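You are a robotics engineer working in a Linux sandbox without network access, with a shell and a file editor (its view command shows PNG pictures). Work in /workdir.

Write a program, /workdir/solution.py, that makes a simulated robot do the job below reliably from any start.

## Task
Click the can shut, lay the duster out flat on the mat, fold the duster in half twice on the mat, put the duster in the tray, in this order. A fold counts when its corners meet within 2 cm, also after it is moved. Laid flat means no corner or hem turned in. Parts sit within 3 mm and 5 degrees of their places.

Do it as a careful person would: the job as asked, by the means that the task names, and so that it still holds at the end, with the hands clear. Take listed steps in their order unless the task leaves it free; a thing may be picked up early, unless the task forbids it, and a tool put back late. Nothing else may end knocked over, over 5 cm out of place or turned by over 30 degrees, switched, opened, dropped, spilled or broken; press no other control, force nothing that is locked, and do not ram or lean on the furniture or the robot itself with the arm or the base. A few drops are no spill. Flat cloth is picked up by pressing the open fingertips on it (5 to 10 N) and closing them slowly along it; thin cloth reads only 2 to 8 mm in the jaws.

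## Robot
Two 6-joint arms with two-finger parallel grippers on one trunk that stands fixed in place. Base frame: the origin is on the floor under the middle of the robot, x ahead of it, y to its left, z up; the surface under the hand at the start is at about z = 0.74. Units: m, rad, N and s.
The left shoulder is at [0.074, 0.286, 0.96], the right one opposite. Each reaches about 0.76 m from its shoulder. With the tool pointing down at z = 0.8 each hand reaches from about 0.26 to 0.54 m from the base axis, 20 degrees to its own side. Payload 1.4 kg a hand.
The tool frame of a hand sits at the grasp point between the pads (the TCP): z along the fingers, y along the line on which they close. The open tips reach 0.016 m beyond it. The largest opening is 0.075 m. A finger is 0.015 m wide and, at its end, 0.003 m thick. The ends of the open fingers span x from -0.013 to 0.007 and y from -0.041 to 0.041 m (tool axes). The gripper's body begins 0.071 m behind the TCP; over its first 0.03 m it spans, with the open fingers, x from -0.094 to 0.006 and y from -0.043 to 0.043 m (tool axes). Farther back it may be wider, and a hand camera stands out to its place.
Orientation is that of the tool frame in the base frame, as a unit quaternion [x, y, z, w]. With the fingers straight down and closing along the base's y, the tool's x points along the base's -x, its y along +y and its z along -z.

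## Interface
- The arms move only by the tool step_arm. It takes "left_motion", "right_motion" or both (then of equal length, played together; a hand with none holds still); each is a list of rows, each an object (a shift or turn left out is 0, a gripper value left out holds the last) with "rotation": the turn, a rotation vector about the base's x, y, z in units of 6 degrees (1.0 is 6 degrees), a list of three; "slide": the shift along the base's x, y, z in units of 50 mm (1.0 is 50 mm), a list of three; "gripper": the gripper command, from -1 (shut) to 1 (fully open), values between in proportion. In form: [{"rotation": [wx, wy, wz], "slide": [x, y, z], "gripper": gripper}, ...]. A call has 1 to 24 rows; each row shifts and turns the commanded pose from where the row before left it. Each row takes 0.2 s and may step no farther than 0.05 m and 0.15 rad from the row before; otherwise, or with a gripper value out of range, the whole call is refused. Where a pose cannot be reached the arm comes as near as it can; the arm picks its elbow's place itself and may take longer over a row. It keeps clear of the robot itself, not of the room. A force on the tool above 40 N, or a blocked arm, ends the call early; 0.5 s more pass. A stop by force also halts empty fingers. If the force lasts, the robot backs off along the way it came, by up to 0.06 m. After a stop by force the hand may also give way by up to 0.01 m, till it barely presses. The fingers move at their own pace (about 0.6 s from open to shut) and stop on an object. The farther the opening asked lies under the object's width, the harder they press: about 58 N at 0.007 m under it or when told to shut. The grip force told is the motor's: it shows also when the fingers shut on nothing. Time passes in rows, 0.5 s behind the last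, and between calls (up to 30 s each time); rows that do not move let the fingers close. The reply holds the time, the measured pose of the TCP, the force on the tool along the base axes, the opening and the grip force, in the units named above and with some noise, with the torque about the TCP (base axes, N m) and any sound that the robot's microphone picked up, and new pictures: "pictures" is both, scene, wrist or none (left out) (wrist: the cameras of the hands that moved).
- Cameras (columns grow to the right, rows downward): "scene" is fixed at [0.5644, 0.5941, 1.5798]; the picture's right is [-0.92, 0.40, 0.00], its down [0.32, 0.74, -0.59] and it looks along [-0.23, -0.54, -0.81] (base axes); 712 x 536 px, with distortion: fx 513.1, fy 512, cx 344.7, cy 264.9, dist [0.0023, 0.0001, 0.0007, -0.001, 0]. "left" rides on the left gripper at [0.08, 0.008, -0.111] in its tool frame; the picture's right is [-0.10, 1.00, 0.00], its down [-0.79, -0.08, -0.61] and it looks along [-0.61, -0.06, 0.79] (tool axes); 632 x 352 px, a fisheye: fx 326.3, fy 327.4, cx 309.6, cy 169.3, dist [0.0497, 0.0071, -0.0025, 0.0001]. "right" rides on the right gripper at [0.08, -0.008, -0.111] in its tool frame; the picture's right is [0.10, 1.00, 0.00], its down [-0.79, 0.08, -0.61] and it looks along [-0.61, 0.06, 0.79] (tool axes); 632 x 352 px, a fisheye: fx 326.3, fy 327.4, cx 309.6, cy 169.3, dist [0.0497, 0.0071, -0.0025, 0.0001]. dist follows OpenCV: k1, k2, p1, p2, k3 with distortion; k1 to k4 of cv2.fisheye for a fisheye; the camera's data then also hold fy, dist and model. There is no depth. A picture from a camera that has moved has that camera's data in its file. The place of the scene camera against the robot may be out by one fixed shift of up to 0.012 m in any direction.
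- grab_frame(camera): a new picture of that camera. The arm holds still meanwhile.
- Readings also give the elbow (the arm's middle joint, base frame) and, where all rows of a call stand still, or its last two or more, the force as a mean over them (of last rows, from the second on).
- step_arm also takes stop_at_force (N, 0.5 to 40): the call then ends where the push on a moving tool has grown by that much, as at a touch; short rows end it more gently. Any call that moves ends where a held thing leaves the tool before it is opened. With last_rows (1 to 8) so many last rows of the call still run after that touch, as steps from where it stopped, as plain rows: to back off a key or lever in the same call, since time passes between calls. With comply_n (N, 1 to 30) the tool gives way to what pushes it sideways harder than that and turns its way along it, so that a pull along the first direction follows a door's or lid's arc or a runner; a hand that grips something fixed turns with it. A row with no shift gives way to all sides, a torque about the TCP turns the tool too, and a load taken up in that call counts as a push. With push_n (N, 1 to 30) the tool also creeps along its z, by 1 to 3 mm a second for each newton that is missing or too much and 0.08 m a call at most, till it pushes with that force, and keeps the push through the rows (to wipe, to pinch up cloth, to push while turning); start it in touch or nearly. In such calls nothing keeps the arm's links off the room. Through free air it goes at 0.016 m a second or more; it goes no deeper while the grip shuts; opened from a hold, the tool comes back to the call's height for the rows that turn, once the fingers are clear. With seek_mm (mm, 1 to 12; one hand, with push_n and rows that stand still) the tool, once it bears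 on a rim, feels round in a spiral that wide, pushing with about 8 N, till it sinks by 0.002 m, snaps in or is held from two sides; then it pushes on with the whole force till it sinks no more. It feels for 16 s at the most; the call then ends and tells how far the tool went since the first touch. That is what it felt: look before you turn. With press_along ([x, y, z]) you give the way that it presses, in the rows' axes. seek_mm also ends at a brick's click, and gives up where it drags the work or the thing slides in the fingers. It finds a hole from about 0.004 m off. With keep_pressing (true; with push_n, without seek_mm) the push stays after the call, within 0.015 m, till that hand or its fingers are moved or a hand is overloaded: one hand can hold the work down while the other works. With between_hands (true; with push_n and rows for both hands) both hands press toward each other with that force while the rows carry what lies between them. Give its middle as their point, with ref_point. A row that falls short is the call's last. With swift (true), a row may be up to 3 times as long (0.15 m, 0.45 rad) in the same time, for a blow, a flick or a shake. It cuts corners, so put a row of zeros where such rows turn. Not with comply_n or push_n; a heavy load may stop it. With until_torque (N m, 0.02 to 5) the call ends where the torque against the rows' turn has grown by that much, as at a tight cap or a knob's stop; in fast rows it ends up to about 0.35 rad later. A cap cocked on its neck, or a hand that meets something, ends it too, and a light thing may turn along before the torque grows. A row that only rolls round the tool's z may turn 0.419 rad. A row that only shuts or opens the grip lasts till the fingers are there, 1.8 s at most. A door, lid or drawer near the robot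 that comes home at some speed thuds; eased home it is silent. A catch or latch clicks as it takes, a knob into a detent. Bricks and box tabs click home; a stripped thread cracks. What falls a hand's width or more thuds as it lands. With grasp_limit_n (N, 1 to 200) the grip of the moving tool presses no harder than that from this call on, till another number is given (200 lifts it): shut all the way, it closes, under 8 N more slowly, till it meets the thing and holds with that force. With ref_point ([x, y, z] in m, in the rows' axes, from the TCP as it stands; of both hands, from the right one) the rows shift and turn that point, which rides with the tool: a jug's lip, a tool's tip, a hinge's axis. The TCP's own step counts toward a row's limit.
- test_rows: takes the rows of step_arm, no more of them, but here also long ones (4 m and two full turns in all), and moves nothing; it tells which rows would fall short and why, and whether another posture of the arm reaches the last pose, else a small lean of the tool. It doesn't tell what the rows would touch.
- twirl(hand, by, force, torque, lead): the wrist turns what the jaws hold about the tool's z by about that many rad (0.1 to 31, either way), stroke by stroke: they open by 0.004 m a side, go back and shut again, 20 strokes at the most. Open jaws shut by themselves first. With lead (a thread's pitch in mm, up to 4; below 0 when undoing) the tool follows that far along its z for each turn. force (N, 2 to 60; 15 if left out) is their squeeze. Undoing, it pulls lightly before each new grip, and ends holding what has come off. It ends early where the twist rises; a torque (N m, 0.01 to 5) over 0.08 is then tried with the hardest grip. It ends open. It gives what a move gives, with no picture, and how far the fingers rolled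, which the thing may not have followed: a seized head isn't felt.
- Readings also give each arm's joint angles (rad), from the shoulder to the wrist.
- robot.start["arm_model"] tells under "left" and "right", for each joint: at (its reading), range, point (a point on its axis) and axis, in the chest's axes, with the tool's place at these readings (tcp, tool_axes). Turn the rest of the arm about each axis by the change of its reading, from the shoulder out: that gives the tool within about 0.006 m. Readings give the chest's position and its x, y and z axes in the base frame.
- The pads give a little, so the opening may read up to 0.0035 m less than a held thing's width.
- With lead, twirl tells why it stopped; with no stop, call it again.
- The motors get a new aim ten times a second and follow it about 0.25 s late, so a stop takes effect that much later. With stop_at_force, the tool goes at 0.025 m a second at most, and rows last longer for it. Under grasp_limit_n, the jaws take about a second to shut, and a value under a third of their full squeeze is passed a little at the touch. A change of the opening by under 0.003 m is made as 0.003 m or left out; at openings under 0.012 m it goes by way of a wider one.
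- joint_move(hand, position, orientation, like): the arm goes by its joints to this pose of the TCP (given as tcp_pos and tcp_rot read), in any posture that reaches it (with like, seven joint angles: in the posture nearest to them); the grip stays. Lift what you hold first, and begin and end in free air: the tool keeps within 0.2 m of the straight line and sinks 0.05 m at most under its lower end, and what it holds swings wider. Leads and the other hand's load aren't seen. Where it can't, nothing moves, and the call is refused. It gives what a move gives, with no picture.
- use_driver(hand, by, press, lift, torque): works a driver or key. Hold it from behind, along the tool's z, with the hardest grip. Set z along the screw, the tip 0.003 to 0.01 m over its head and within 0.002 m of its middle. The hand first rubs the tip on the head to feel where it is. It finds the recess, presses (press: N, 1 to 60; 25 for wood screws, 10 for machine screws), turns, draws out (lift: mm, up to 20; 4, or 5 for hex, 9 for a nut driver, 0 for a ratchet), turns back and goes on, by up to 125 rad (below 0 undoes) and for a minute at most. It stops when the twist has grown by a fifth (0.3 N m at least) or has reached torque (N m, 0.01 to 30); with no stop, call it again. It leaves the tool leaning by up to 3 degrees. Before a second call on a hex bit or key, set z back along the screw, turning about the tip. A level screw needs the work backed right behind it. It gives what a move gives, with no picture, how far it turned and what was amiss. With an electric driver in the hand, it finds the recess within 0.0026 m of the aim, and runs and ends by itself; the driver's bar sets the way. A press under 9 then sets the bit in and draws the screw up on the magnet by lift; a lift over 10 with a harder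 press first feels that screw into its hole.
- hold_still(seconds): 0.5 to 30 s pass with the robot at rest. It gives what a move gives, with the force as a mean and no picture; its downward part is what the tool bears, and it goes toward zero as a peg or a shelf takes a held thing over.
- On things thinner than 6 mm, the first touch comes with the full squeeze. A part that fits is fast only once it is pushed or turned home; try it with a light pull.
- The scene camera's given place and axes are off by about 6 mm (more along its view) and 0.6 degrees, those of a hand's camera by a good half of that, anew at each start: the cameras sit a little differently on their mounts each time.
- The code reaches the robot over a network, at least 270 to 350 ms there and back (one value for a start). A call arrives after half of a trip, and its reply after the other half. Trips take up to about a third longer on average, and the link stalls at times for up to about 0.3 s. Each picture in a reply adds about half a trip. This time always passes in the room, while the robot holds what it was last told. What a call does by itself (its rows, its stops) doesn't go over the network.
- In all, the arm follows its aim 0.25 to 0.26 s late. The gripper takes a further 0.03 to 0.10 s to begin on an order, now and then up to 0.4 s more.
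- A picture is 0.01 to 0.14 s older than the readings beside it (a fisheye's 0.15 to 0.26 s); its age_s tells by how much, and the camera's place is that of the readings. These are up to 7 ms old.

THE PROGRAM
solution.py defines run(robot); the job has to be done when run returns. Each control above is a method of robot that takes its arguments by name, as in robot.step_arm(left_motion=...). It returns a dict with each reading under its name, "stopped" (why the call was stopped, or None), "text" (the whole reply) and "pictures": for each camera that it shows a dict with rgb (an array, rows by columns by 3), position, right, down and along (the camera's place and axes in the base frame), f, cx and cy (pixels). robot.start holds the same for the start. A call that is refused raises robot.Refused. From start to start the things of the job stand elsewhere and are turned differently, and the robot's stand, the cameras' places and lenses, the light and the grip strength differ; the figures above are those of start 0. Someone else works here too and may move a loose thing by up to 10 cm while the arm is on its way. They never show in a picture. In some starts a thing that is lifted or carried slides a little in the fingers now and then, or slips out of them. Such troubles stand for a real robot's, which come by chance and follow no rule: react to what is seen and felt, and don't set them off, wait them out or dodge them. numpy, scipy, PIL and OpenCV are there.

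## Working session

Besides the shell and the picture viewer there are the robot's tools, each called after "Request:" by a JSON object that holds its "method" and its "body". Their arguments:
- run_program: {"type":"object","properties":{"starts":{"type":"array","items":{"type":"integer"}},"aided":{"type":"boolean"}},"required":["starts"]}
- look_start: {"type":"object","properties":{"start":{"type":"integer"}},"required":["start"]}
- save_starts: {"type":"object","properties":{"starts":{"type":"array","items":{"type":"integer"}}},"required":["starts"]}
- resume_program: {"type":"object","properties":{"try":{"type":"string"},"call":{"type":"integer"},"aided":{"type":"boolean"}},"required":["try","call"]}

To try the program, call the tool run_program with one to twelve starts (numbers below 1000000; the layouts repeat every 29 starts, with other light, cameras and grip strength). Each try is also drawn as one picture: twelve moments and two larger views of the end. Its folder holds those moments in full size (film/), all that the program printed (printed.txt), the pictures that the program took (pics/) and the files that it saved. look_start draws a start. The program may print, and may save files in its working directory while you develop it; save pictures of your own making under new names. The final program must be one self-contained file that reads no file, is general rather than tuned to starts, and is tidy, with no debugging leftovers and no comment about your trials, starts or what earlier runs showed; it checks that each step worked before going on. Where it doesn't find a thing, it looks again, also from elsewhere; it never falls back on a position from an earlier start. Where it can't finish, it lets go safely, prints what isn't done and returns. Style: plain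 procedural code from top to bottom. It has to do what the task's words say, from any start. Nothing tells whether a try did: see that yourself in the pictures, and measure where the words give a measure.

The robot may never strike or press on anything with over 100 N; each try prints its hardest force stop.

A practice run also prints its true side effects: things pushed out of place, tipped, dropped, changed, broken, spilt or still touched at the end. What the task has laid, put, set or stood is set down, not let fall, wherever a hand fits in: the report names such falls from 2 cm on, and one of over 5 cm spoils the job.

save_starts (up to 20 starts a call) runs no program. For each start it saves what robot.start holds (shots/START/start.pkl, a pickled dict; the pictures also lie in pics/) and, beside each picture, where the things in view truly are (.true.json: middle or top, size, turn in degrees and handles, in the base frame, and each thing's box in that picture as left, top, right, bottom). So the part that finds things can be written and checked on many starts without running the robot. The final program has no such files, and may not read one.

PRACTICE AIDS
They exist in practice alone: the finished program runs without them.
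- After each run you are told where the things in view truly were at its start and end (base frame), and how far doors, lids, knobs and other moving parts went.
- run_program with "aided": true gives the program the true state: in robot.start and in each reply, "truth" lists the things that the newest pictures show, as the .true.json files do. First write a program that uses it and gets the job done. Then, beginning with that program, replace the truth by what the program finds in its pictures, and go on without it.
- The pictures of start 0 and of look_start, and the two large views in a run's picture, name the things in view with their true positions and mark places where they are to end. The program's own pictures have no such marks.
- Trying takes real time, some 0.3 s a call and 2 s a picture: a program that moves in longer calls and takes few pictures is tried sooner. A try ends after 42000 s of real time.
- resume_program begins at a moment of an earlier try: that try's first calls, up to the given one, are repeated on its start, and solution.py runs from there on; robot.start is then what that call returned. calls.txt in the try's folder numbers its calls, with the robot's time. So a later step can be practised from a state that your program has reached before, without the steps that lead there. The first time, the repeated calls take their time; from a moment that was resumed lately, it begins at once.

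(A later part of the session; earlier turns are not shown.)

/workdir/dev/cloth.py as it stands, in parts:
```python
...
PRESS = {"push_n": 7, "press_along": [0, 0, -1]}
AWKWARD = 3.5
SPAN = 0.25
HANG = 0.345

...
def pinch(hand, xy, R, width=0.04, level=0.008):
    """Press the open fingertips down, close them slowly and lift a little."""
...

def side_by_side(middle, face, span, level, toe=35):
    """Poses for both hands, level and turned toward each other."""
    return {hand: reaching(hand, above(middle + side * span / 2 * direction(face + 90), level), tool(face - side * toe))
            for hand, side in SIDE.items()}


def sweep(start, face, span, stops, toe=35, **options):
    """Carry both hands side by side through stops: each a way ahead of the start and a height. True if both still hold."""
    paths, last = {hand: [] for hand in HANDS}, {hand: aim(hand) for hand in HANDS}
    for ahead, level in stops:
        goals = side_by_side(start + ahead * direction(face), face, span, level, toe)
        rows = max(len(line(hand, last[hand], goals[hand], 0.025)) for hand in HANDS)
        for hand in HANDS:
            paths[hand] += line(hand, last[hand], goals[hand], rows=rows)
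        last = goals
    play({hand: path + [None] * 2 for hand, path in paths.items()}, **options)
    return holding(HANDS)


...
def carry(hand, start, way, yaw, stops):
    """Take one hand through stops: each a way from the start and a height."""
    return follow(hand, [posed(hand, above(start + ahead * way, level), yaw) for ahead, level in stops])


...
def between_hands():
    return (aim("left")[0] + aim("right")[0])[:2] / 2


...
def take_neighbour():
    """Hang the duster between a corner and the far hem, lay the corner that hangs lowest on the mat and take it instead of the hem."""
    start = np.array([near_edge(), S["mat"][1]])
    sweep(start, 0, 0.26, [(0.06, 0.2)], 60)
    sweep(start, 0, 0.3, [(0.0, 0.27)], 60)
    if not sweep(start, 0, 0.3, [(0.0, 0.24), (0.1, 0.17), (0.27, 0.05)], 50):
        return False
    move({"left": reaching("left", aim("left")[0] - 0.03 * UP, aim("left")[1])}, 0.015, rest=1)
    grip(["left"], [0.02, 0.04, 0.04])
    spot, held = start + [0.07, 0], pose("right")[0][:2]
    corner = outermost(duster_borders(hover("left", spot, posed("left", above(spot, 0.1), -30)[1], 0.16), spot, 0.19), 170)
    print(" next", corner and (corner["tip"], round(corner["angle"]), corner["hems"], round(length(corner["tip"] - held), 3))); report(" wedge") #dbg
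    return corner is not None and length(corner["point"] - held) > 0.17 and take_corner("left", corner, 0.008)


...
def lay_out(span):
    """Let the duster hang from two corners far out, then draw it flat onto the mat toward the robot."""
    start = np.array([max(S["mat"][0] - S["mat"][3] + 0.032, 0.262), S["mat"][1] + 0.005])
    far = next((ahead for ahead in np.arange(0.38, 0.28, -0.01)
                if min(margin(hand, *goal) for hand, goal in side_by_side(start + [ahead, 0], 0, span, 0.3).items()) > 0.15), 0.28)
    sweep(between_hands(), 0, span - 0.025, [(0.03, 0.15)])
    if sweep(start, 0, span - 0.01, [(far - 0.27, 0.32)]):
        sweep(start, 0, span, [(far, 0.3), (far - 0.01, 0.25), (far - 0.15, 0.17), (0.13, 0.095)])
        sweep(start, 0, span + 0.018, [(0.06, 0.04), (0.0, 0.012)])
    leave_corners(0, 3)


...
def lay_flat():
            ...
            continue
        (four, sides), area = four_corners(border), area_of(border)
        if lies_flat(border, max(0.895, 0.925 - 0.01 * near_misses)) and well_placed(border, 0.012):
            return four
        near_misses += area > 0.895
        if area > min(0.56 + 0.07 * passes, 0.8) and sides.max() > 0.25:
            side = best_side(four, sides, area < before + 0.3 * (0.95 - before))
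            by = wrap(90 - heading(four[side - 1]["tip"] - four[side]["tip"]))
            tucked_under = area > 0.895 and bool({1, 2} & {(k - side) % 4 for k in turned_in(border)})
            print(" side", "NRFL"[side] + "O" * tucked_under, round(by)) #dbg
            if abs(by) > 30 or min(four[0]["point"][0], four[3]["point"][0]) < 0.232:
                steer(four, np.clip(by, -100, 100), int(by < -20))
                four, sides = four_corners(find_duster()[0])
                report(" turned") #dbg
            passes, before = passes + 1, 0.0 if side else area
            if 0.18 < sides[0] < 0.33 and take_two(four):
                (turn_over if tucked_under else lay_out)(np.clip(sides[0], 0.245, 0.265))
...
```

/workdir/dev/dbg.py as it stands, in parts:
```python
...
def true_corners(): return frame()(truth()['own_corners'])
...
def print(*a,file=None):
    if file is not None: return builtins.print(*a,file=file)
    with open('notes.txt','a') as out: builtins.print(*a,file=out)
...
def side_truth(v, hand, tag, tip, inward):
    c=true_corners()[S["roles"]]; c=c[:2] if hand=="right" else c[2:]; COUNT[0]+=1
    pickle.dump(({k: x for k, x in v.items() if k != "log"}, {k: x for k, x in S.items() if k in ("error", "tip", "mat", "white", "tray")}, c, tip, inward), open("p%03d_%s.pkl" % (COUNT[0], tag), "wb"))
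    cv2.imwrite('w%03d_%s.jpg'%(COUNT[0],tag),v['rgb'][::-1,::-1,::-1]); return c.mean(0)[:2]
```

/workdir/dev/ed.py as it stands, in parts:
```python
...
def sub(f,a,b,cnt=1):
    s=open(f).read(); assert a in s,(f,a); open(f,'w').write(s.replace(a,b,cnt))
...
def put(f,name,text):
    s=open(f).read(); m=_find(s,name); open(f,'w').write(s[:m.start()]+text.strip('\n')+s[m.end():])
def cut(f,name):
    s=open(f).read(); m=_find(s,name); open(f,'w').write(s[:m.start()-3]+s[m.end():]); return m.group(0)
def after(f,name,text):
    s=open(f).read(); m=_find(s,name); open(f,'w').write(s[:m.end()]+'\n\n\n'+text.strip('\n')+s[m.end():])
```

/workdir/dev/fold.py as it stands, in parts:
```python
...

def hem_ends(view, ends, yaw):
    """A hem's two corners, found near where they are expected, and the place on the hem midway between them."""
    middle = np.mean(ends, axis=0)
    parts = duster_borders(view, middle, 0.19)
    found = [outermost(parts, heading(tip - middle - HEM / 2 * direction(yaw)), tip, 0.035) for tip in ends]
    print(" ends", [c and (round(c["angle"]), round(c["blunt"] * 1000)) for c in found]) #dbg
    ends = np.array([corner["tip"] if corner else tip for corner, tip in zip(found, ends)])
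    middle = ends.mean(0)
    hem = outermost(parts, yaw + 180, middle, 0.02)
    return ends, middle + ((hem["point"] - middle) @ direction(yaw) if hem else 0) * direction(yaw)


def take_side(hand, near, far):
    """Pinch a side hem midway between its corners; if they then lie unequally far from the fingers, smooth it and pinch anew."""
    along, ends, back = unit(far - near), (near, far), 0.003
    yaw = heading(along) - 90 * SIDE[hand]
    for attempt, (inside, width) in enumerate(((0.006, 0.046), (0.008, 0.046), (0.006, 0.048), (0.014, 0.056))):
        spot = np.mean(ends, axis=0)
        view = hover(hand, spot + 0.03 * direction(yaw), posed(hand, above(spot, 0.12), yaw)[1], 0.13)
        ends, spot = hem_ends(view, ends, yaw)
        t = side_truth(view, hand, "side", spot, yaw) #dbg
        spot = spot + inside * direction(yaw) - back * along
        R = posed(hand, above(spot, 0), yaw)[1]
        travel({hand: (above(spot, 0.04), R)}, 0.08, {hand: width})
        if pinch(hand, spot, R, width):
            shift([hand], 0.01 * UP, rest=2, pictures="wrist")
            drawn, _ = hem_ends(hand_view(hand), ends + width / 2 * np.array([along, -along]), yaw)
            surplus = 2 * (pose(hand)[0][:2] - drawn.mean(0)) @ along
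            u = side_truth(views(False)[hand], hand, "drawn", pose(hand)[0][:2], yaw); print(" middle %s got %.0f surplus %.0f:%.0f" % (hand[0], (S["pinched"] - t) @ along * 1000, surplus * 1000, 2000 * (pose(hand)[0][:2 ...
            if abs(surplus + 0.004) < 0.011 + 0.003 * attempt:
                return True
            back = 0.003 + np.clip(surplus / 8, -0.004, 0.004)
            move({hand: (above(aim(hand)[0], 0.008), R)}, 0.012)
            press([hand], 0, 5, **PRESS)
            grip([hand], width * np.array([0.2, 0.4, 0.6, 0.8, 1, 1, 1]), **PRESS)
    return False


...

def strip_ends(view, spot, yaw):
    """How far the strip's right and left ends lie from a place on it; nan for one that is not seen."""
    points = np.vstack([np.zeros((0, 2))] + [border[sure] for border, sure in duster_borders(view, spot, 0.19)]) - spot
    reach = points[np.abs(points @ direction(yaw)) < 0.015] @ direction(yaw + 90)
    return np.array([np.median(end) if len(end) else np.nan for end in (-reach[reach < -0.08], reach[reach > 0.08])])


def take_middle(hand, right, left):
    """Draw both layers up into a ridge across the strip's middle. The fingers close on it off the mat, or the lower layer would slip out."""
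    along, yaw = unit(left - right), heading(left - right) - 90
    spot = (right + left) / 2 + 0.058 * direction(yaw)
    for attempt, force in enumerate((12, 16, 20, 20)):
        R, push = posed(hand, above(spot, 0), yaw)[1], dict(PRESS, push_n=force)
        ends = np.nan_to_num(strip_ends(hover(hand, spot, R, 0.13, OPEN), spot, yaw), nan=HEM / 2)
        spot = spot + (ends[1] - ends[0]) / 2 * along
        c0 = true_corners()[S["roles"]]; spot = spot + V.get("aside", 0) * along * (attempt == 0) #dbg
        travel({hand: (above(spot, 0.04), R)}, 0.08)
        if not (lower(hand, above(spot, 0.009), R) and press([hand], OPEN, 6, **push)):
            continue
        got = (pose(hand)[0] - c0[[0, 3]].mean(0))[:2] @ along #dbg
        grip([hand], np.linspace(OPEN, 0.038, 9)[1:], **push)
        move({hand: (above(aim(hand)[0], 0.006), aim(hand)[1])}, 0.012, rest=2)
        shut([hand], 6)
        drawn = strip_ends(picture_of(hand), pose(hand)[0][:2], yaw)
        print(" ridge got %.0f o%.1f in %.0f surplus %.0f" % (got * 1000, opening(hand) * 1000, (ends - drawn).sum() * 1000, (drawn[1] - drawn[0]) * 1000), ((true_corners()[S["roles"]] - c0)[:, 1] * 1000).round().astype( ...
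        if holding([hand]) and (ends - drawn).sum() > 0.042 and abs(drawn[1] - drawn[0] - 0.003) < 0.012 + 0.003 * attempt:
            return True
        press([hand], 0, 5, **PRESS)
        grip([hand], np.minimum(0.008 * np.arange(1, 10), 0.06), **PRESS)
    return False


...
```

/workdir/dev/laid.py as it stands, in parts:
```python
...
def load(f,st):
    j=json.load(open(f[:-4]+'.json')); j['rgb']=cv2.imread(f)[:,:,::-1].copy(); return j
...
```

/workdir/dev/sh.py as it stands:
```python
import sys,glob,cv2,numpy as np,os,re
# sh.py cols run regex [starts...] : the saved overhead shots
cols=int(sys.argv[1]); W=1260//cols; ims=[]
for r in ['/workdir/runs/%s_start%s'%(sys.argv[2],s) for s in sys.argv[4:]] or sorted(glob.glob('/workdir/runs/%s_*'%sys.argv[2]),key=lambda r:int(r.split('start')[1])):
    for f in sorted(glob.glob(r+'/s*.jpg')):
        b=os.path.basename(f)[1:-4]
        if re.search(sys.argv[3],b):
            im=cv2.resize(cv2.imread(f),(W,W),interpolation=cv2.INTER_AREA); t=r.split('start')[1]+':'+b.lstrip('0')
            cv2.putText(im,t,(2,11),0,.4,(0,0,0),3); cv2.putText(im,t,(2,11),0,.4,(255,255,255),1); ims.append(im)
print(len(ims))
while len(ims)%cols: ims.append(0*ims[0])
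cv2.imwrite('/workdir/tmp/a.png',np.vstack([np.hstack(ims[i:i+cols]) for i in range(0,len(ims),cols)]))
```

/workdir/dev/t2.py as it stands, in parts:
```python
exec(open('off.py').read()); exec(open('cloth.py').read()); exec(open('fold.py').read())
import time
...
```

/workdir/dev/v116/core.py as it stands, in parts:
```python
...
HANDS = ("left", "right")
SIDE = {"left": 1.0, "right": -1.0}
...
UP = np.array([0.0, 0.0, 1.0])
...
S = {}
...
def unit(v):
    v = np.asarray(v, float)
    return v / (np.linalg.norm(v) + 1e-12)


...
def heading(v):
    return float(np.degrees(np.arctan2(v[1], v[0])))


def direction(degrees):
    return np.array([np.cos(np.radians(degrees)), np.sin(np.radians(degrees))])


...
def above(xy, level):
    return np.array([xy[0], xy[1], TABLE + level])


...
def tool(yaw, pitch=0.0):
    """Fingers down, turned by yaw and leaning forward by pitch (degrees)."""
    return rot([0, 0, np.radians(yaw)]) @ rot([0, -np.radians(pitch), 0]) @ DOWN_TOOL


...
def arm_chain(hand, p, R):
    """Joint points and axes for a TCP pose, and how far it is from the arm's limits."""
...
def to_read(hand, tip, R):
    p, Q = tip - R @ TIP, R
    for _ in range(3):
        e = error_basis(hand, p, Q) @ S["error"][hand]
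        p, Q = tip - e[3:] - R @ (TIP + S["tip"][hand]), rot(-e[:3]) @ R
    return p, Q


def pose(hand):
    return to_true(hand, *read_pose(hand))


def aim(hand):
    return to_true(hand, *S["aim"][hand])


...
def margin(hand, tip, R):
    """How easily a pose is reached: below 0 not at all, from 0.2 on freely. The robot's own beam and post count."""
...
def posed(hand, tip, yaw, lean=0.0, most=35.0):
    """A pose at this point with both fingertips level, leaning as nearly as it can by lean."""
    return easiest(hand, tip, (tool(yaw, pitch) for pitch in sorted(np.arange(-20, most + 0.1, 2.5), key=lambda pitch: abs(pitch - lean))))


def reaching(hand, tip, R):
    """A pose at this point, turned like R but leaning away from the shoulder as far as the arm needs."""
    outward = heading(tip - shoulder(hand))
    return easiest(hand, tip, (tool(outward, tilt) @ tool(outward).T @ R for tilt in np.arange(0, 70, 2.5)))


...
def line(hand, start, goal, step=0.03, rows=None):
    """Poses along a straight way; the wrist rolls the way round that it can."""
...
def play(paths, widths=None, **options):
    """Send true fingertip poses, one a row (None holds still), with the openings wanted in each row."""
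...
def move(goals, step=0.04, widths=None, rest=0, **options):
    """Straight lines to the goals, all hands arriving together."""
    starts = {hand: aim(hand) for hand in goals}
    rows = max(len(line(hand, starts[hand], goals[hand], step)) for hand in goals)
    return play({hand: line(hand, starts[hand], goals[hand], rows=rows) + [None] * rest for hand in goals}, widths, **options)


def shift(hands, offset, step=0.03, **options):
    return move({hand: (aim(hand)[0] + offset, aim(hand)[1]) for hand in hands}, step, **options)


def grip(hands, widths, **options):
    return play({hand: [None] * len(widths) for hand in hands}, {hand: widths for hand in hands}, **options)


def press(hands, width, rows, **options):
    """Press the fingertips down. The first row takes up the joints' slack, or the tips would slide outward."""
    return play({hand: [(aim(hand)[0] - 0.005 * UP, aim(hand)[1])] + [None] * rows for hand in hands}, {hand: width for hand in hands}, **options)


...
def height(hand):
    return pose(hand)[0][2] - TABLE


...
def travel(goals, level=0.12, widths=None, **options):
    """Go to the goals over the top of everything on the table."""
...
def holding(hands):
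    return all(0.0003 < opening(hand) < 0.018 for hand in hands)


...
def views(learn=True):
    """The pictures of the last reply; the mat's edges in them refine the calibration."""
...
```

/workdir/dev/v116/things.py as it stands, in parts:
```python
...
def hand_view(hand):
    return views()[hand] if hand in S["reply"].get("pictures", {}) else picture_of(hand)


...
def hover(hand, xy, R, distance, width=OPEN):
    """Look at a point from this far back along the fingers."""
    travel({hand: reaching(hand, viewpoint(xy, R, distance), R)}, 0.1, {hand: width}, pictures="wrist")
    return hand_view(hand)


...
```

```bash
cd /workdir/dev; python3 sh.py 5 127 . ; cp ../tmp/a.png ../tmp/b.png; python3 sh.py 5 126 . ; python3 -c "
import cv2,numpy as np
a=cv2.imread('/workdir/tmp/a.png');b=cv2.imread('/workdir/tmp/b.png');cv2.imwrite('/workdir/tmp/a.png',np.vstack([b,a]))"; cat fold_two.py | head -120
```

```text
5
10


# ---------------------------------------------------------------- folding

WIDE = 0.044


def four_corners(view, centre, half, face=0.0, level=0.003):
    """The outline's tips toward near right, far right, far left and near left, and the share of their quadrangle that it fills."""
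    border, sure = duster_border(view, centre, half, level)
    tips = corners_of(border, sure)
    if len(tips) < 4:
        return None, 0.0
    four = [max(tips, key=lambda c: c["tip"] @ direction(face + a)) for a in (-135, -45, 45, 135)]
    area = cv2.contourArea(np.float32([c["tip"] for c in four]))
    return four, cv2.contourArea(border.astype(np.float32)) / (area + 1e-9)


def abreast(centre, level, span, face):
    """Poses of both hands side by side, turned toward each other; close together they lean apart."""
    turns = {"left": tool(-35), "right": tool(35)} if span > 0.2 else {"left": rot([-0.42, 0, 0]) @ tool(-30), "right": tool(90, 33)}
    return {hand: reaching(hand, above(centre + side * span / 2 * direction(face + 90), level), rot(np.radians(face) * UP) @ turns[hand])
            for hand, side in SIDE.items()}


def sweep(hold, start, face, span, stops, **options):
    """Carry both hands, kept level, through these stops, each a way ahead of the start and a height."""
    paths, last = {hand: [] for hand in HANDS}, {hand: aim(hand) for hand in HANDS}
    sag = {hand: last[hand][0][2] - pose(hand)[0][2] for hand in HANDS}
    for ahead, level in stops:
        goals = {hand: (p + (sag[hand] - min(sag.values())) * UP, R)
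                 for hand, (p, R) in hold(start + ahead * direction(face), level, span, face).items()}
        rows = max(len(line(hand, last[hand], goals[hand], 0.025)) for hand in HANDS)
        for hand in HANDS:
            paths[hand] += line(hand, last[hand], goals[hand], rows=rows)
        last = goals
    play({hand: path + [None] * 2 for hand, path in paths.items()}, **options)


def lower_corner(view, hand, face):
    """The corner of the lower layer on this hand's side, or None."""
    side, held = SIDE[hand], on_plane(view, project(view, pose(hand)[0]))[0]
    tips = [c for c in corners_in(view, pose(hand)[0][:2], 0.11) if abs(wrap(c["inward"] - face + 45 * side)) < 30
            and 60 < c["angle"] < 125 and min(c["hems"]) > 0.02 and length(c["point"] - held) > 0.022]
    print(view["name"], hand, [(c["tip"], round(c["angle"]), round(c["blunt"] * 1000)) for c in tips])
    return min(tips, key=lambda c: c["tip"] @ direction(face - 45 * side))["tip"] if tips else None


def release(hand):
    grip([hand], [0.016] * 3)
    move({hand: (aim(hand)[0] - 0.07 * aim(hand)[1][:, 2], aim(hand)[1])}, 0.015)


def lay_folded(start, face, span, bites, far):
    """Lay the hanging duster's lower half on the mat, then bring the held corners back onto its corners."""
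    sweep(abreast, start, face, span, [(-0.05, 0.33)])
    sweep(abreast, start, face, span, [(-0.05, 0.3)]); pairs('hang')
    sweep(abreast, start, face, span, [(-0.05, 0.26), (0.04, 0.19), (far, 0.09), (0.14, 0.075)])
    tips = {hand: None for hand in HANDS}
    for ahead in (0.08, 0.05, 0.02):
        sweep(abreast, start, face, span, [(ahead, 0.04)], pictures="wrist")
        seen = views()
        for hand in HANDS:
            tip = lower_corner(seen[hand if span > 0.2 else "left"], hand, face)
            tips[hand] = tips[hand] if tip is None else tip
        if all(tip is not None for tip in tips.values()):
            break
    else:
        return False
    pairs('back')
    face = heading(tips["left"] - tips["right"]) - 90
    spots = {hand: tips[hand] + bites[hand] * direction(face - 45 * SIDE[hand]) for hand in HANDS}
    middle = spots["right"] + span / 2 * direction(face + 90)
    sweep(abreast, middle, face, span, [(0.0, 0.022)])
    goals = abreast(middle, 0.01, span, face)
    settle({hand: p for hand, (p, R) in goals.items()}, 0.003, 2); grip(HANDS, [0], pictures="wrist"); pairs('over')
    release("right")
    park(["right"])
    R = facing("left", spots["left"], face - 45, flips=(0,))[1]
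    move({"left": (above(spots["left"], 0.015), R)}, 0.01, rest=1)
    settle({"left": above(spots["left"], 0.007)}); grip(["left"], [0], pictures="wrist"); pairs('left over')
    release("left"); grip(["left"], [0.03], pictures="wrist"); pairs('left off')
    return True


def fold_first():
    face, middle = -60, (pose("left")[0] + pose("right")[0])[:2] / 2
    start = np.clip([0.42, 0.19], S["mat"][:2] - [0.02, 0.03], S["mat"][:2] + [0.02, 0.03]) - HEM / 4 * direction(face)
    move(abreast(middle + [0.05, 0], 0.15, 0.255, 0), 0.025)
    move(abreast(start, 0.31, 0.255, -25), 0.025)
    return lay_folded(start, face, 0.255, {"left": 0.012, "right": 0.012}, 0.215)


def opposed(centre, level, span, face, tilt=0.0):
    """Poses of both hands facing each other along a hem; with a tilt below 0 the rear fingers are the lower ones."""
    return {hand: reaching(hand, above(centre + side * span / 2 * direction(face + 90), level),
                           rot(np.radians(tilt) * np.r_[direction(face + 90), 0]) @ tool(face - 90 * side, 30))
            for hand, side in SIDE.items()}


def scoop(goals, way):
    """With one finger on the mat before a hem and one on the cloth, push up every layer toward the second and lift them."""
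    if not lower(goals):
        return False
    grip(goals, [WIDE] * 5, push_n=4, press_along=[0, 0, -1])
    play({hand: line(hand, aim(hand), (aim(hand)[0] + np.r_[0.017 * way, 0], aim(hand)[1]), rows=6) + [None] for hand in goals},
         {hand: np.linspace(WIDE, 0, 7)[1:] for hand in goals}, push_n=5, press_along=[0, 0, -1])
    shut(goals, 1)
    shift(goals, 0.035 * UP, 0.012, rest=1, pictures="wrist")
    return holding(goals)


def end_corner(view, spot, inward, reach=0.05):
    """The outermost square corner near a spot that opens about this way, or None."""
    tips = [c["tip"] for c in corners_in(view, spot, 0.12) if abs(wrap(c["inward"] - inward)) < 30
            and 55 < c["angle"] < 125 and max(c["hems"]) > 0.02 and length(c["tip"] - spot) < reach]
    print(view["name"], spot, tips)
    return min(tips, key=lambda tip: tip @ direction(inward), default=None)
```

View /workdir/tmp/a.png

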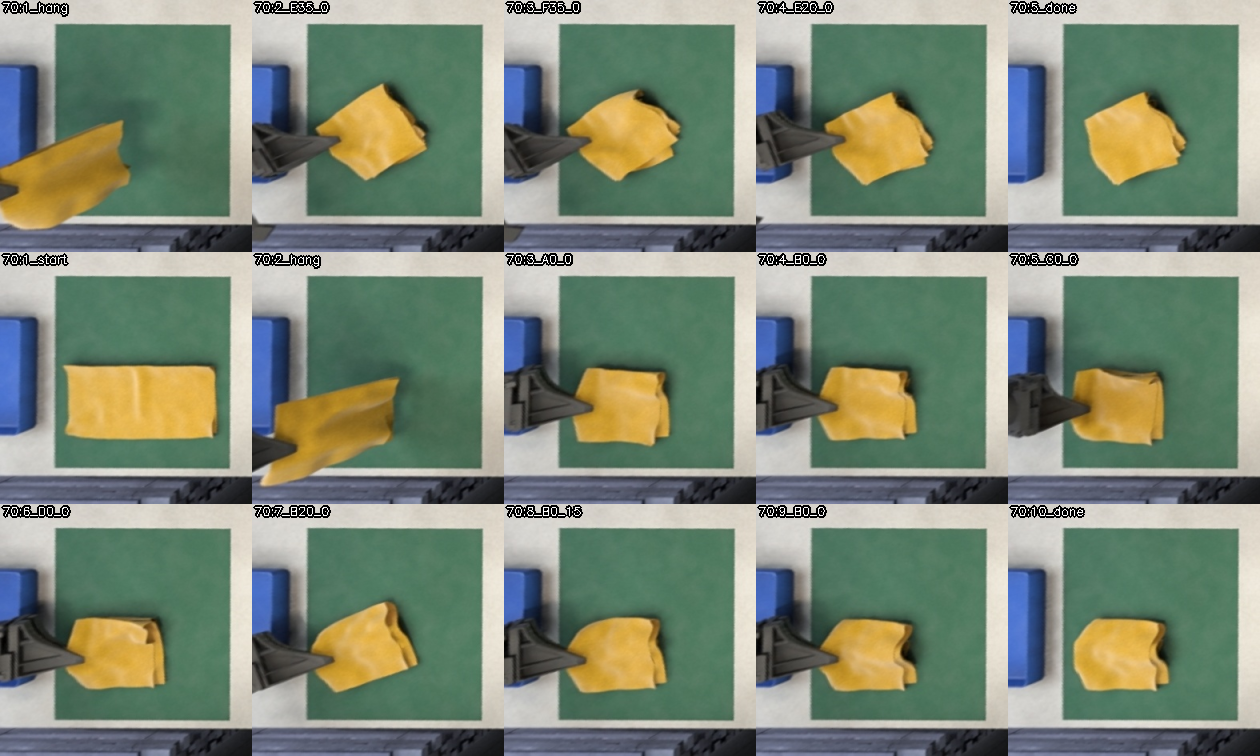

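```bash
cd /workdir/dev; cat tray.py; grep -n "def slide_can" -A25 can.py; grep "==" ../runs/112_start70/notes.txt; for d in ../runs/116_*; do echo $d $(grep "== flat" $d/notes.txt | head -1); done
python3 - <<'E'
import glob,json
o=set()
for f in glob.glob('/workdir/shots/*/pics/*scene*.true.json'):
    t=json.load(open(f)); t=t if isinstance(t,list) else t.get('things',t)
    m=[x for x in t if x['name']=='mat'][0]['top']; o.add((int(f.split('/')[3])%29,m[0],m[1]))
print(sorted(o))
E
```

```text
# ---------------------------------------------------------------- the tray

def wall_grip(tray, wall, along, flip, lean):
    """The hand's pose on one of the tray's walls."""
    middle, turn = tray
    xy = middle + (TRAY_SIDE / 2 - 0.003) * direction(turn + wall) + along * direction(turn + wall + 90)
    return above(xy, 0.013), tool(turn + wall + flip, lean)


def slide_tray(tray, goal, posts):
    """Slide the tray by one wall; gives the hand's poses at the start and the end, or None."""
    hand = "left"
    goal = goal[0], tray[1] + wrap(goal[1] - tray[1], 90)

    def cost(choice):
        poses = [wall_grip(place, *choice) for place in (tray, goal)]
        return (abs(choice[1]) * 10 + abs(choice[3]) / 20 + 30 * max(0, 0.3 - min(margin(hand, *p) for p in poses))
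                + sum(abs(wrap(heading(-R[:, 0]) - heading(p - shoulder(hand)))) / 180 for p, R in poses)
                + 150 * max(0, 0.03 - min(clearance(hand_points(*p, 0.045), posts) for p in poses)))

    choice = min(((wall, along, flip, lean) for wall in (0, 90, 180, 270) for along in (-0.06, 0, 0.06)
                  for flip in (-90, 90) for lean in (0, 10, 20)), key=cost)
    p, R = wall_grip(tray, *choice)
    travel({hand: (p + 0.035 * UP, R)}, widths={hand: 0.045})
    settle({hand: (p + 0.03 * UP, R)}, 0.004)
    if not (shift([hand], -0.028 * UP, 0.005, stop_at_force=8) and settle({hand: (p, R)}, 0.003)):
        return None
    grip([hand], [0], grasp_limit_n=25)
    if not 0.0015 < opening(hand) < 0.012:
        return None
    before, off = pose(hand), aim(hand)[0] - pose(hand)[0]
    rows = int(max(length(goal[0] - tray[0]) / 0.015, abs(goal[1] - tray[1]) / 4)) + 1
    path = [wall_grip((tray[0] + t * (goal[0] - tray[0]), tray[1] + t * (goal[1] - tray[1])), *choice) for t in np.arange(1, rows + 1) / rows]
    play({hand: [(q + off * UP, Q) for q, Q in path] + [None] * 2})
    settle({hand: path[-1]}, 0.004, 1)
    return before, pose(hand)


def move_tray(goal, posts, tolerance):
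    """Bring the tray to a place, looking after each slide. The place that it came from is kept."""
    slid = None
    for attempt in range(5):
        tray = search_tray()
        if tray is None:
            park()
            continue
        if slid and "tray_home" not in S:
            (p0, R0), (p1, R1) = slid
            back = R0 @ R1.T
            S["tray_home"] = p0[:2] + back[:2, :2] @ (tray[0] - p1[:2]), tray[1] + heading(back[:, 0])
        S["tray"], place = tray, goal(tray)
        if length(place[0] - tray[0]) < tolerance and abs(wrap(place[1] - tray[1], 90)) < 6:
            return True
        if attempt < 4:
            slid = slide_tray(tray, place, posts)
            grip(["left"], [0.045] * 2, grasp_limit_n=200)
            shift(["left"], 0.06 * UP, 0.02)
            park()
    return False


def clear_mat():
    """Slide the tray off the mat, to its left."""
    x, y, turn, _, half = S["mat"]
    return move_tray(lambda tray: (np.array([np.clip(tray[0][0], x - 0.05, 0.5), y + half + 0.145]), np.degrees(turn)), np.zeros((0, 3)), 0.015)
130:def slide_can():
131-    """Slide the shut can a little to the right if it stands too close to the mat for the duster."""
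132-    hand = "right"
133-    for _ in range(3):
134-        goal = np.array([S["can"][0], S["mat"][1] - S["mat"][4] - 0.048])
135-        if S["can"][1] < goal[1] + 0.01:
136-            break
137-        if take_lid(hand, S["can"], 0.031, goal) is not None:
138-            place = above(goal, height(hand)), pose(hand)[1]
139-            shift([hand], place[0] - pose(hand)[0], 0.008)
140-            settle({hand: place}, 0.004, 1)
141-            S["can"] = pose(hand)[0][:2]
142-        grip([hand], [OPEN] * 2, grasp_limit_n=200)
143-        shift([hand], 0.05 * UP, 0.02)
== can t=95
== tray t=122
== flat True t=287
== once t=366
== twice t=452
== stowed t=494
../runs/116_start121 == flat True t=427
../runs/116_start122 == flat True t=280
../runs/116_start123 == flat True t=559
../runs/116_start124 == flat True t=315
../runs/116_start125 == flat False t=1590
../runs/116_start126 == flat True t=334
../runs/116_start127 == flat True t=1270
../runs/116_start128 == flat True t=456
../runs/116_start129 == flat True t=389
../runs/116_start130 == flat True t=423
../runs/116_start131 == flat True t=507
../runs/116_start132 == flat True t=342
[(0, 0.41, 0.055), (1, 0.41, 0.055), (2, 0.46, 0.055), (3, 0.46, 0.005), (4, 0.46, 0.105), (5, 0.46, 0.205), (6, 0.41, 0.155), (7, 0.36, 0.205), (8, 0.41, 0.155), (9, 0.41, 0.155), (10, 0.41, 0.055), (11, 0.46, 0.105), (12, 0.46, 0.005), (13, 0.41, 0.055), (14, 0.46, 0.105), (15, 0.41, 0.105), (16, 0.46, 0.055), (17, 0.46, 0.105), (18, 0.46, 0.105), (19, 0.41, 0.005), (20, 0.46, 0.205), (21, 0.41, 0.155), (22, 0.46, 0.105), (23, 0.46, 0.105), (24, 0.46, 0.205), (25, 0.46, 0.105), (26, 0.46, 0.205), (27, 0.41, 0.055), (28, 0.36, 0.005)]
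```

```bash
cd /workdir/dev; python3 rel.py 116 | cut -c1-420
```

```text
--- 121 
  flat t=427|mr-0/0:0|ml2/-4:-9|L -10,4,1 g1|R -7,4,-1 g12|st[301,137,298,144]|o7.9|sq[164,148]|twice 11/15 (-8,6,-1 -8,5,10 2,11,9) g21|twice 13/15 (-9,6,-1 -8,5,8 -3,13,7) g20|
  flat t=1013|mr6/-15:3|mr9/-14:3|ml1/1:-7|L 2,1,15 g1|R 0,7,5 g16|st[303,125,307,143]|o4.0|sq[149,168]|twice 19/20 (-6,5,3 9,-8,0 3,6,11) g21 e58|twice 19/19 (-6,5,2 8,-8,0 2,6,9) g21 e83|
  flat t=1526|mr4/-8:-3|ml6/-4:6|L -10,-3,0 g2|R -12,3,7 g5|st[294,140,311,143]|o2.5|st[277,142,300,139]|o3.2|st[280,142,303,143]|o9.0|sq[167,149]|twice 31/37 (-14,5,7 -4,15,22 -5,31,20) g40 e822|twice 31/37 (-14,5,5 -6,12,18 -7,31,19) g40 e460|Not done: fold 
--- 122 
  flat t=280|mr3/-5:-2|ml-3/1:-8|L 6,-10,21 g1|R -6,8,7 g10|st[297,139,292,143]|o2.8|st[298,142,292,130]|o4.3|sq[153,156]|twice 22/22 (-6,10,4 6,-9,2 0,10,10) g22 e156|twice 22/23 (-6,9,2 6,-9,0 -4,11,8) g40 e482|
  flat t=804|mr0/-6:-3|ml3/6:7|L -10,1,4 g4|R -8,-1,0 g1|st[292,140,296,146]|o7.4|sq[150,150]|twice 21/27 (-6,-2,2 -5,0,14 1,18,20) g15|sq[150,150]|o4.3|scoop 21/28|rim 22/26|sq[152,150]|trayl 22/26 (-3,-3,3 -3,1,13 -3,19,18) g15|home 22/26|The job is done
--- 123 
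  flat t=559|mr4/-1:1|ml-1/-3:-5|L -7,-4,0 g6|R -12,0,6 g4|st[293,140,293,143]|o7.6|sq[148,153]|twice 16/20 (-12,2,7 -6,7,13 -2,15,14) g20|twice 17/22 (-12,2,5 -6,6,11 -2,16,15) g24|
  flat t=1495|mr-1/-3:2|ml3/-9:-5|L -5,-2,4 g7|R -5,-5,3 g1|st[297,143,289,137]|o4.2|sq[161,153]|twice 23/25 (-8,4,2 -6,-19,13 -5,-4,17) g17|twice 23/24 (-8,3,2 -7,-20,9 -6,-4,18) g18|Not done: fold 
--- 124 
  flat t=315|mr-3/-34:-34|mr2/-18:-18|ml3/4:4|L -12,3,-3 g3|R 12,2,5 g9|st[300,137,290,143]|o6.7|sq[167,151]|twice 16/18 (9,-3,4 8,-4,12 16,1,10) g15|sq[167,152]|o3.7|scoop 16/18|rim 19/20|sq[166,146]|trayl 20/21 (10,0,4 15,6,8 18,9,8) g21|
  flat t=1018|mr-4/4:-6|ml1/-3:-5|L -4,13,5 g2|R -27,20,-1 g34|
  flat False t=1534|Not done: lay t
--- 125 
  flat False t=1590|Not done: lay t
--- 126 
  flat t=334|mr-0/-1:1|ml-3/-0:-2|L -8,-1,6 g2|R -5,0,3 g1|st[303,140,290,142]|o3.8|sq[163,152]|twice 26/26 (-6,0,3 3,-4,2 20,-2,7) g25|twice 18/18 (-6,0,3 2,-4,2 12,-2,6) g13|sq[161,152]|o3.5|scoop 17/17|rim 19/19|sq[159,149]|trayl 17/17 (-1,-2,2 11,1,2 15,4,6) g19|
  flat t=1346|mr-2/7:3|ml-0/1:-3|L -7,5,3 g3|R -7,5,6 g6|st[294,139,297,147]|o8.8|sq[161,150]|twice 26/28 (-8,5,2 2,0,14 6,26,9) g29 e109|twice 26/26 (-9,4,2 1,-2,11 3,24,8) g11 e76|sq[159,149]|o3.5|scoop 26/26|rim 24/25|sq[153,161]|trayl 32/33 (-5,0,3 5,0,11 -10,29,4) g40 e467|Not done: fold 
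--- 127 
  flat t=1270|mr-6/-24:-28|mr2/-10:-14|ml3/-1:-4|L -8,4,-2 g5|R -12,1,0 g4|st[306,117,307,137]|sq[144,306]|
  flat False t=1816|Not done: lay t
--- 128 
  flat t=456|mr-0/-1:-0|ml4/-4:1|L -12,1,0 g1|R -11,0,-1 g2|st[301,138,305,143]|o4.3|sq[166,151]|twice 59/59 (-12,1,1 -12,-8,6 41,19,3) g40 e271|twice 26/26 (-12,2,1 -12,-7,3 -19,18,4) g40 e370|
  flat t=1259|mr-1/1:-6|ml2/0:5|L -9,3,2 g0|R -5,8,9 g12|st[301,141,297,144]|o2.7|st[304,140,315,137]|o3.2|st[293,142,297,137]|o3.1|sq[171,153]|twice 24/28 (-7,14,0 7,-6,15 13,6,16) g23 e23|twice 29/32 (-7,16,0 7,-10,13 9,6,16) g24|Not done: fold 
--- 129 
  flat t=389|mr-2/-1:-2|ml-1/-1:0|L -5,0,2 g2|R 3,3,6 g5|st[301,140,292,137]|o8.2|sq[156,153]|twice 14/17 (1,3,3 2,0,10 10,11,10) g14 e97|sq[157,154]|o3.8|scoop 13/16|rim 9/11|sq[155,153]|trayl 11/12 (0,-1,4 4,-5,9 2,6,11) g13|home 11/13|The job is done
--- 130 
  flat t=423|mr3/-27:-20|mr4/-5:4|ml2/-2:-2|L -11,-3,-2 g5|R -3,0,0 g0|st[295,141,289,141]|o7.0|sq[154,150]|twice 14/17 (-3,0,1 1,0,12 10,7,10) g16|twice 12/15 (-4,0,1 0,1,12 7,6,10) g17|
  flat t=1522|mr-1/-1:0|ml5/-7:1|L -6,-2,4 g4 e5|R -9,0,1 g3|st[292,141,290,135]|o6.2|sq[151,153]|twice 16/25 (-10,2,2 5,-4,16 5,8,22) g15|sq[151,153]|o3.6|scoop 16/24|rim 9/20|sq[152,149]|trayl 8/19 (-6,-2,1 1,-1,8 -4,6,18) g9|home 10/20|The job is done
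--- 131 
  flat t=507|mr-2/8:3|mr1/8:3|ml2/-9:-3|L -3,-1,2 g0|R -5,0,12 g1|st[303,145,299,142]|o5.7|sq[154,156]|twice 7/14 (-5,0,4 1,-5,8 2,-1,14) g11|sq[154,156]|o3.7|scoop 10/15|rim 10/19|sq[151,152]|trayl 8/19 (-1,-1,7 7,-5,10 6,1,18) g11|home 8/18|The job is done
--- 132 
  flat t=342|mr4/-2:-0|ml3/-4:-4|L -12,-3,7 g2|R -5,2,0 g3|st[296,136,283,141]|o7.2|sq[212,147]|
  flat t=862|mr-2/4:2|ml5/-6:3|L -12,-4,0 g6|R -14,2,0 g4|st[291,142,292,137]|o7.0|sq[157,149]|twice 17/20 (-13,2,5 -10,4,16 1,12,16) g16|sq[157,150]|o3.5|scoop 23/24|rim 24/25|sq[158,152]|trayl 22/24 (-7,-3,5 1,-1,15 11,11,14) g19|
  flat t=1394|mr-6/-17:-25|mr4/10:3|ml2/-4:-2|L -5,15,0 g5|R -15,26,15 g36 e18|Not done: fold 
```

```bash
cd /workdir/dev; mkdir -p v128; cp core.py things.py can.py tray.py see.py cloth.py fold.py main.py dbg.py v128/; python3 - <<'E'
exec(open('ed.py').read())
put('cloth.py','side_by_side','''
def side_by_side(middle, span, level, toe=35, face=0, lean=0):
    """Poses for both hands, level and turned toward each other by toe, which may be given for each."""
    return {hand: reaching(hand, above(middle + side * span / 2 * direction(face + 90), level), tool(face - side * turn, lean))
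            for (hand, side), turn in zip(SIDE.items(), np.broadcast_to(toe, 2))}
''')
put('cloth.py','follow','''
def follow(stops, step=0.025):
    """Take the hands together through these poses; true if they then still hold something."""
    paths, last = {hand: [] for hand in stops[0]}, {hand: aim(hand) for hand in stops[0]}
    for goals in stops:
        rows = max(len(line(hand, last[hand], goals[hand], step)) for hand in goals)
        for hand in goals:
            paths[hand] += line(hand, last[hand], goals[hand], rows=rows)
        last = goals
    play({hand: path + [None] * 2 for hand, path in paths.items()})
    return holding(paths)
''')
cut('cloth.py','sweep')
after('cloth.py','follow','''
def sweep(start, span, stops, toe=35, lean=0):
    """Carry both hands side by side through stops: each a way ahead of the start and a height."""
    return follow([side_by_side(start + [ahead, 0], span, level, toe, lean=lean) for ahead, level in stops])
''')
sub('cloth.py','return follow(hand, [posed(hand, above(start + ahead * way, level), yaw) for ahead, level in stops])','return follow([{hand: reaching(hand, *posed(hand, above(start + ahead * way, level), yaw))} for ahead, level in stops], 0.018)')
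s=open('cloth.py').read()
s=s.replace('sweep(start, 0, ','sweep(start, ').replace('sweep(between_hands(), 0, ','sweep(between_hands(), ').replace('side_by_side(start + [ahead, 0], 0, span, 0.3)','side_by_side(start + [ahead, 0], span, 0.3)').replace('SPAN = 0.25\n','').replace('tucked_under = area > 0.895 and','tucked_under = area > 0.82 and')
open('cloth.py','w').write(s)
cut('fold.py','strip_ends'); cut('fold.py','take_middle')
put('fold.py','take_side','''
def take_side(hand, near, far, bites, turn=0, lean=0):
    """Pinch a side midway between its corners; if they then lie unequally far from the fingers, smooth it and pinch anew."""
    along, ends, back = unit(far - near), (near, far), 0.0
    inward = heading(along) - 90 * SIDE[hand]
    for attempt, (inside, width) in enumerate(bites):
        spot = np.mean(ends, axis=0)
        view = hover(hand, spot + 0.03 * direction(inward + turn), posed(hand, above(spot, 0.12), inward + turn, lean)[1], 0.13)
        ends, spot = hem_ends(view, ends, inward)
        t = side_truth(view, hand, "side", spot, inward); c0 = true_corners()[S["roles"]] #dbg
        spot = spot + inside * direction(inward) - back * along
        R = posed(hand, above(spot, 0), inward + turn, lean)[1]
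        travel({hand: (above(spot, 0.04), R)}, 0.08, {hand: width})
        if pinch(hand, spot, R, width):
            shift([hand], 0.01 * UP, rest=2, pictures="wrist")
            drawn, _ = hem_ends(hand_view(hand), ends + width / 2 * np.array([along, -along]), inward)
            surplus = 2 * (pose(hand)[0][:2] - drawn.mean(0)) @ along
            u = side_truth(views(False)[hand], hand, "drawn", pose(hand)[0][:2], inward); print(" middle %s got %.0f surplus %.0f:%.0f" % (hand[0], (S["pinched"] - t) @ along * 1000, surplus * 1000, 2000 * (pose(hand)[0][:2] - u) @ along), ((true_corners()[S["roles"]] - c0)[:, 0] * 1000).round()) #dbg
            if abs(surplus) < 0.011 + 0.003 * attempt:
                return True
            back = np.clip(surplus / 8, -0.004, 0.004)
            move({hand: (above(aim(hand)[0], 0.008), R)}, 0.012)
            press([hand], 0, 5, **PRESS)
            grip([hand], width * np.array([0.2, 0.4, 0.6, 0.8, 1, 1, 1]), **PRESS)
    return False
''')
sub('fold.py','def hem_ends','BITES = np.array([(0.006, 0.046), (0.008, 0.046), (0.006, 0.048), (0.014, 0.056)])\n\n\ndef hem_ends')
E
grep -n "sweep(\|side_by_side(\|SPAN" *.py | grep -v "^e[0-9]\|_old\|fold_"; cat > /workdir/tmp/k.py <<'E'
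import numpy as np
src=''.join(open('/workdir/dev/'+f).read() for f in ['core.py','things.py','see.py','cloth.py']); exec(src)
S.update(error={"left":np.zeros(24),"right":np.zeros(24)},tip={h:np.zeros(3) for h in HANDS})
def armpts(hand,tip,R):
    p,Q=to_read(hand,tip,R); pts=arm_chain(hand,p,Q)[0]
    return np.vstack([np.linspace(pts[i],pts[i+1],12) for i in range(1,4)]+[np.linspace(pts[4],pts[4]+0.09*Q[:,2],5)])
def dense(tip,R):
    b=[(x,y,-s) for x in np.linspace(0.005,-0.097,8) for y in np.linspace(-.05,.05,5) for s in np.linspace(0.087,0.18,6)]+[(x,y,-0.125) for x in (0.04,0.08,0.1) for y in(-.02,.02)]
    return tip+np.array(b)@R.T
def info(g):
    a,b=(armpts(h,*g[h]) for h in HANDS); d=np.linalg.norm(a[:,None]-b[None],axis=2).min()
    A,B=(dense(*g[h]) for h in HANDS); e=np.linalg.norm(A[:,None]-B[None],axis=2).min(); f=min(np.linalg.norm(A[:,None]-b[None],axis=2).min(),np.linalg.norm(a[:,None]-B[None],axis=2).min())
    return ' '.join('%s t%2.0f m%.2f'%(h[0],np.degrees(np.arccos(-g[h][1][2,2])),min(.2,margin(h,*g[h]))) for h in HANDS)+' a%3.0f b%3.0f ab%3.0f'%(d*1000,e*1000,f*1000)
if __name__=="__main__":
  for face in (-90,-75,-60):
    for m in ((0.46,0.005),(0.46,0.205),(0.36,0.205),(0.36,0.005)):
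        c=np.array([max(m[0]-0.025,0.394),min(m[1]+0.02,0.14)]); way=direction(face+180)
        print(face,m,' | '.join(info(side_by_side(c+a*way,0.28,l,(-90,90),face)) for a,l in ((-0.125,0.2),(-0.06,0.115),(0.075,0.012))))
        g={h:posed(h,above(c+s*0.063*way,0),face+(0 if s>0 else 180),30) for h,s in SIDE.items()}; print('      pinch',info(g),'|',' | '.join(info(side_by_side(c+[a,0],0.125,l,90,0,30)) for a,l in ((-0.13,0.19),(0.07,0.012))))
E
python3 /workdir/tmp/k.py
```

```text
cloth.py:92:def side_by_side(middle, span, level, toe=35, face=0, lean=0):
cloth.py:110:def sweep(start, span, stops, toe=35, lean=0):
cloth.py:112:    return follow([side_by_side(start + [ahead, 0], span, level, toe, lean=lean) for ahead, level in stops])
cloth.py:269:    sweep(start, 0.26, [(0.06, 0.2)], 60)
cloth.py:270:    sweep(start, 0.3, [(0.0, 0.27)], 60)
cloth.py:271:    if not sweep(start, 0.3, [(0.0, 0.24), (0.1, 0.17), (0.27, 0.05)], 50):
cloth.py:305:                if min(margin(hand, *goal) for hand, goal in side_by_side(start + [ahead, 0], span, 0.3).items()) > 0.15), 0.28)
cloth.py:306:    sweep(between_hands(), span - 0.025, [(0.03, 0.15)])
cloth.py:307:    if sweep(start, span - 0.01, [(far - 0.27, 0.32)]):
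cloth.py:308:        sweep(start, span, [(far, 0.3), (far - 0.01, 0.25), (far - 0.15, 0.17), (0.13, 0.095)])
cloth.py:309:        sweep(start, span + 0.018, [(0.06, 0.04), (0.0, 0.012)])
cloth.py:316:    if sweep(between_hands(), span, [(0.06, 0.15), (0.08, HANG)]):
cloth.py:317:        sweep(start, span, [(0.0, HANG)])
cloth.py:318:        sweep(start, span, [(0.0, 0.26), (0.08, 0.18)])
cloth.py:319:        sweep(start, span + 0.018, [(0.23, 0.08), (0.3, 0.035), (0.34, 0.012)], 60)
fold.py:73:    sweep(between_hands(), 0, span, [(0.0, 0.06), (0.0, 0.2)], 90)
fold.py:74:    sweep(start, 0, span, [(-0.05, 0.2)], 90)
fold.py:75:    sweep(start, 0, span, [(-0.045, 0.165), (0.015, 0.115), (0.095, 0.045), (0.15, 0.012)], 90)
t9.py:11:    far = next((ahead for ahead in np.arange(0.43, 0.3, -0.01) if min(margin(hand, *goal) for hand, goal in side_by_side(start + [ahead, 0], 0, span, 0.32).items()) > 0.15), 0.3)
t9.py:12:    print(' far',round(far,2),[[round(margin(h,*g),2) for h,g in side_by_side(start+[a,0],0,span,l).items()] for a,l in [(0.14,.35),(far-.03,.35),(far,.32),(far-.02,.295)]])
-90 (0.46, 0.005) l t52 m0.20 r t 0 m0.20 a168 b 58 ab 99 | l t38 m0.20 r t 0 m0.20 a147 b 47 ab 91 | l t20 m0.20 r t 0 m0.20 a104 b 48 ab 98
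      pinch l t30 m0.20 r t30 m0.20 a137 b 45 ab 93 | l t30 m0.20 r t30 m0.20 a136 b 44 ab 92 | l t30 m0.20 r t30 m0.20 a136 b 44 ab 92
-90 (0.46, 0.205) l t40 m0.20 r t 5 m0.20 a149 b 59 ab 86 | l t28 m0.20 r t 0 m0.20 a104 b 41 ab 86 | l t15 m0.20 r t18 m0.20 a136 b 67 ab115
      pinch l t30 m0.20 r t30 m0.20 a137 b 45 ab 93 | l t30 m0.20 r t30 m0.20 a136 b 44 ab 92 | l t30 m0.20 r t33 m0.20 a142 b 52 ab 98
-90 (0.36, 0.205) l t32 m0.20 r t 2 m0.20 a147 b 46 ab 90 | l t18 m0.20 r t 0 m0.20 a110 b 53 ab 91 | l t 5 m0.20 r t10 m0.08 a102 b 80 ab 97
      pinch l t30 m0.20 r t30 m0.20 a137 b 45 ab 93 | l t30 m0.20 r t30 m0.20 a136 b 44 ab 92 | l t30 m0.20 r t30 m0.20 a136 b 44 ab 92
-90 (0.36, 0.005) l t45 m0.20 r t 0 m0.20 a176 b 53 ab 97 | l t30 m0.20 r t 0 m0.20 a155 b 43 ab 92 | l t13 m0.20 r t 0 m0.20 a115 b 61 ab111
      pinch l t30 m0.20 r t30 m0.20 a137 b 45 ab 93 | l t30 m0.20 r t30 m0.20 a136 b 44 ab 92 | l t30 m0.20 r t30 m0.20 a136 b 44 ab 92
-75 (0.46, 0.005) l t50 m0.20 r t 0 m0.20 a207 b 57 ab104 | l t35 m0.20 r t 0 m0.20 a190 b 43 ab 95 | l t13 m0.20 r t 0 m0.20 a154 b 62 ab112
      pinch l t30 m0.20 r t30 m0.20 a137 b 45 ab 93 | l t30 m0.20 r t30 m0.20 a136 b 44 ab 92 | l t30 m0.20 r t30 m0.20 a136 b 44 ab 92
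-75 (0.46, 0.205) l t40 m0.20 r t 5 m0.20 a188 b 57 ab102 | l t25 m0.20 r t 0 m0.20 a149 b 45 ab 95 | l t 8 m0.20 r t13 m0.20 a155 b 83 ab131
      pinch l t30 m0.20 r t30 m0.20 a137 b 45 ab 93 | l t30 m0.20 r t30 m0.20 a136 b 44 ab 92 | l t30 m0.20 r t33 m0.20 a142 b 52 ab 98
-75 (0.36, 0.205) l t32 m0.20 r t 2 m0.20 a186 b 47 ab 98 | l t18 m0.20 r t 0 m0.20 a153 b 56 ab105 | l t 0 m0.20 r t 5 m0.14 a126 b 90 ab118
      pinch l t30 m0.20 r t30 m0.20 a137 b 45 ab 93 | l t30 m0.20 r t30 m0.20 a136 b 44 ab 92 | l t30 m0.20 r t30 m0.20 a136 b 44 ab 92
-75 (0.36, 0.005) l t43 m0.20 r t 0 m0.20 a213 b 47 ab100 | l t25 m0.20 r t 0 m0.20 a195 b 51 ab101 | l t 2 m0.20 r t 0 m0.20 a159 b 79 ab130
      pinch l t30 m0.20 r t30 m0.20 a137 b 45 ab 93 | l t30 m0.20 r t30 m0.20 a136 b 44 ab 92 | l t30 m0.20 r t30 m0.20 a136 b 44 ab 92
-60 (0.46, 0.005) l t48 m0.20 r t 2 m0.20 a245 b 55 ab113 | l t28 m0.20 r t 0 m0.20 a227 b 54 ab106 | l t 2 m0.20 r t 0 m0.20 a198 b 79 ab131
      pinch l t30 m0.20 r t30 m0.20 a137 b 45 ab 93 | l t30 m0.20 r t30 m0.20 a136 b 44 ab 92 | l t30 m0.20 r t30 m0.20 a136 b 44 ab 92
-60 (0.46, 0.205) l t38 m0.20 r t 8 m0.20 a230 b 61 ab111 | l t23 m0.20 r t 0 m0.20 a190 b 54 ab103 | l t 0 m0.20 r t 5 m0.20 a170 b 92 ab142
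      pinch l t30 m0.20 r t35 m-0.06 a146 b 56 ab102 | l t30 m0.20 r t30 m0.20 a136 b 44 ab 92 | l t30 m0.20 r t33 m0.20 a142 b 52 ab 98
-60 (0.36, 0.205) l t30 m0.20 r t 5 m0.20 a227 b 56 ab109 | l t13 m0.20 r t 0 m0.20 a192 b 65 ab115 | l t 0 m0.20 r t 0 m0.20 a162 b 83 ab135
      pinch l t30 m0.20 r t32 m0.20 a141 b 50 ab 98 | l t30 m0.20 r t30 m0.20 a136 b 44 ab 92 | l t30 m0.20 r t30 m0.20 a136 b 44 ab 92
-60 (0.36, 0.005) l t38 m0.20 r t 0 m0.20 a243 b 51 ab108 | l t20 m0.20 r t 0 m0.20 a230 b 62 ab113 | l t 0 m0.20 r t 0 m0.20 a210 b 83 ab135
      pinch l t30 m0.20 r t30 m0.20 a137 b 45 ab 93 | l t30 m0.20 r t30 m0.20 a136 b 44 ab 92 | l t30 m0.20 r t30 m0.20 a136 b 44 ab 92
```

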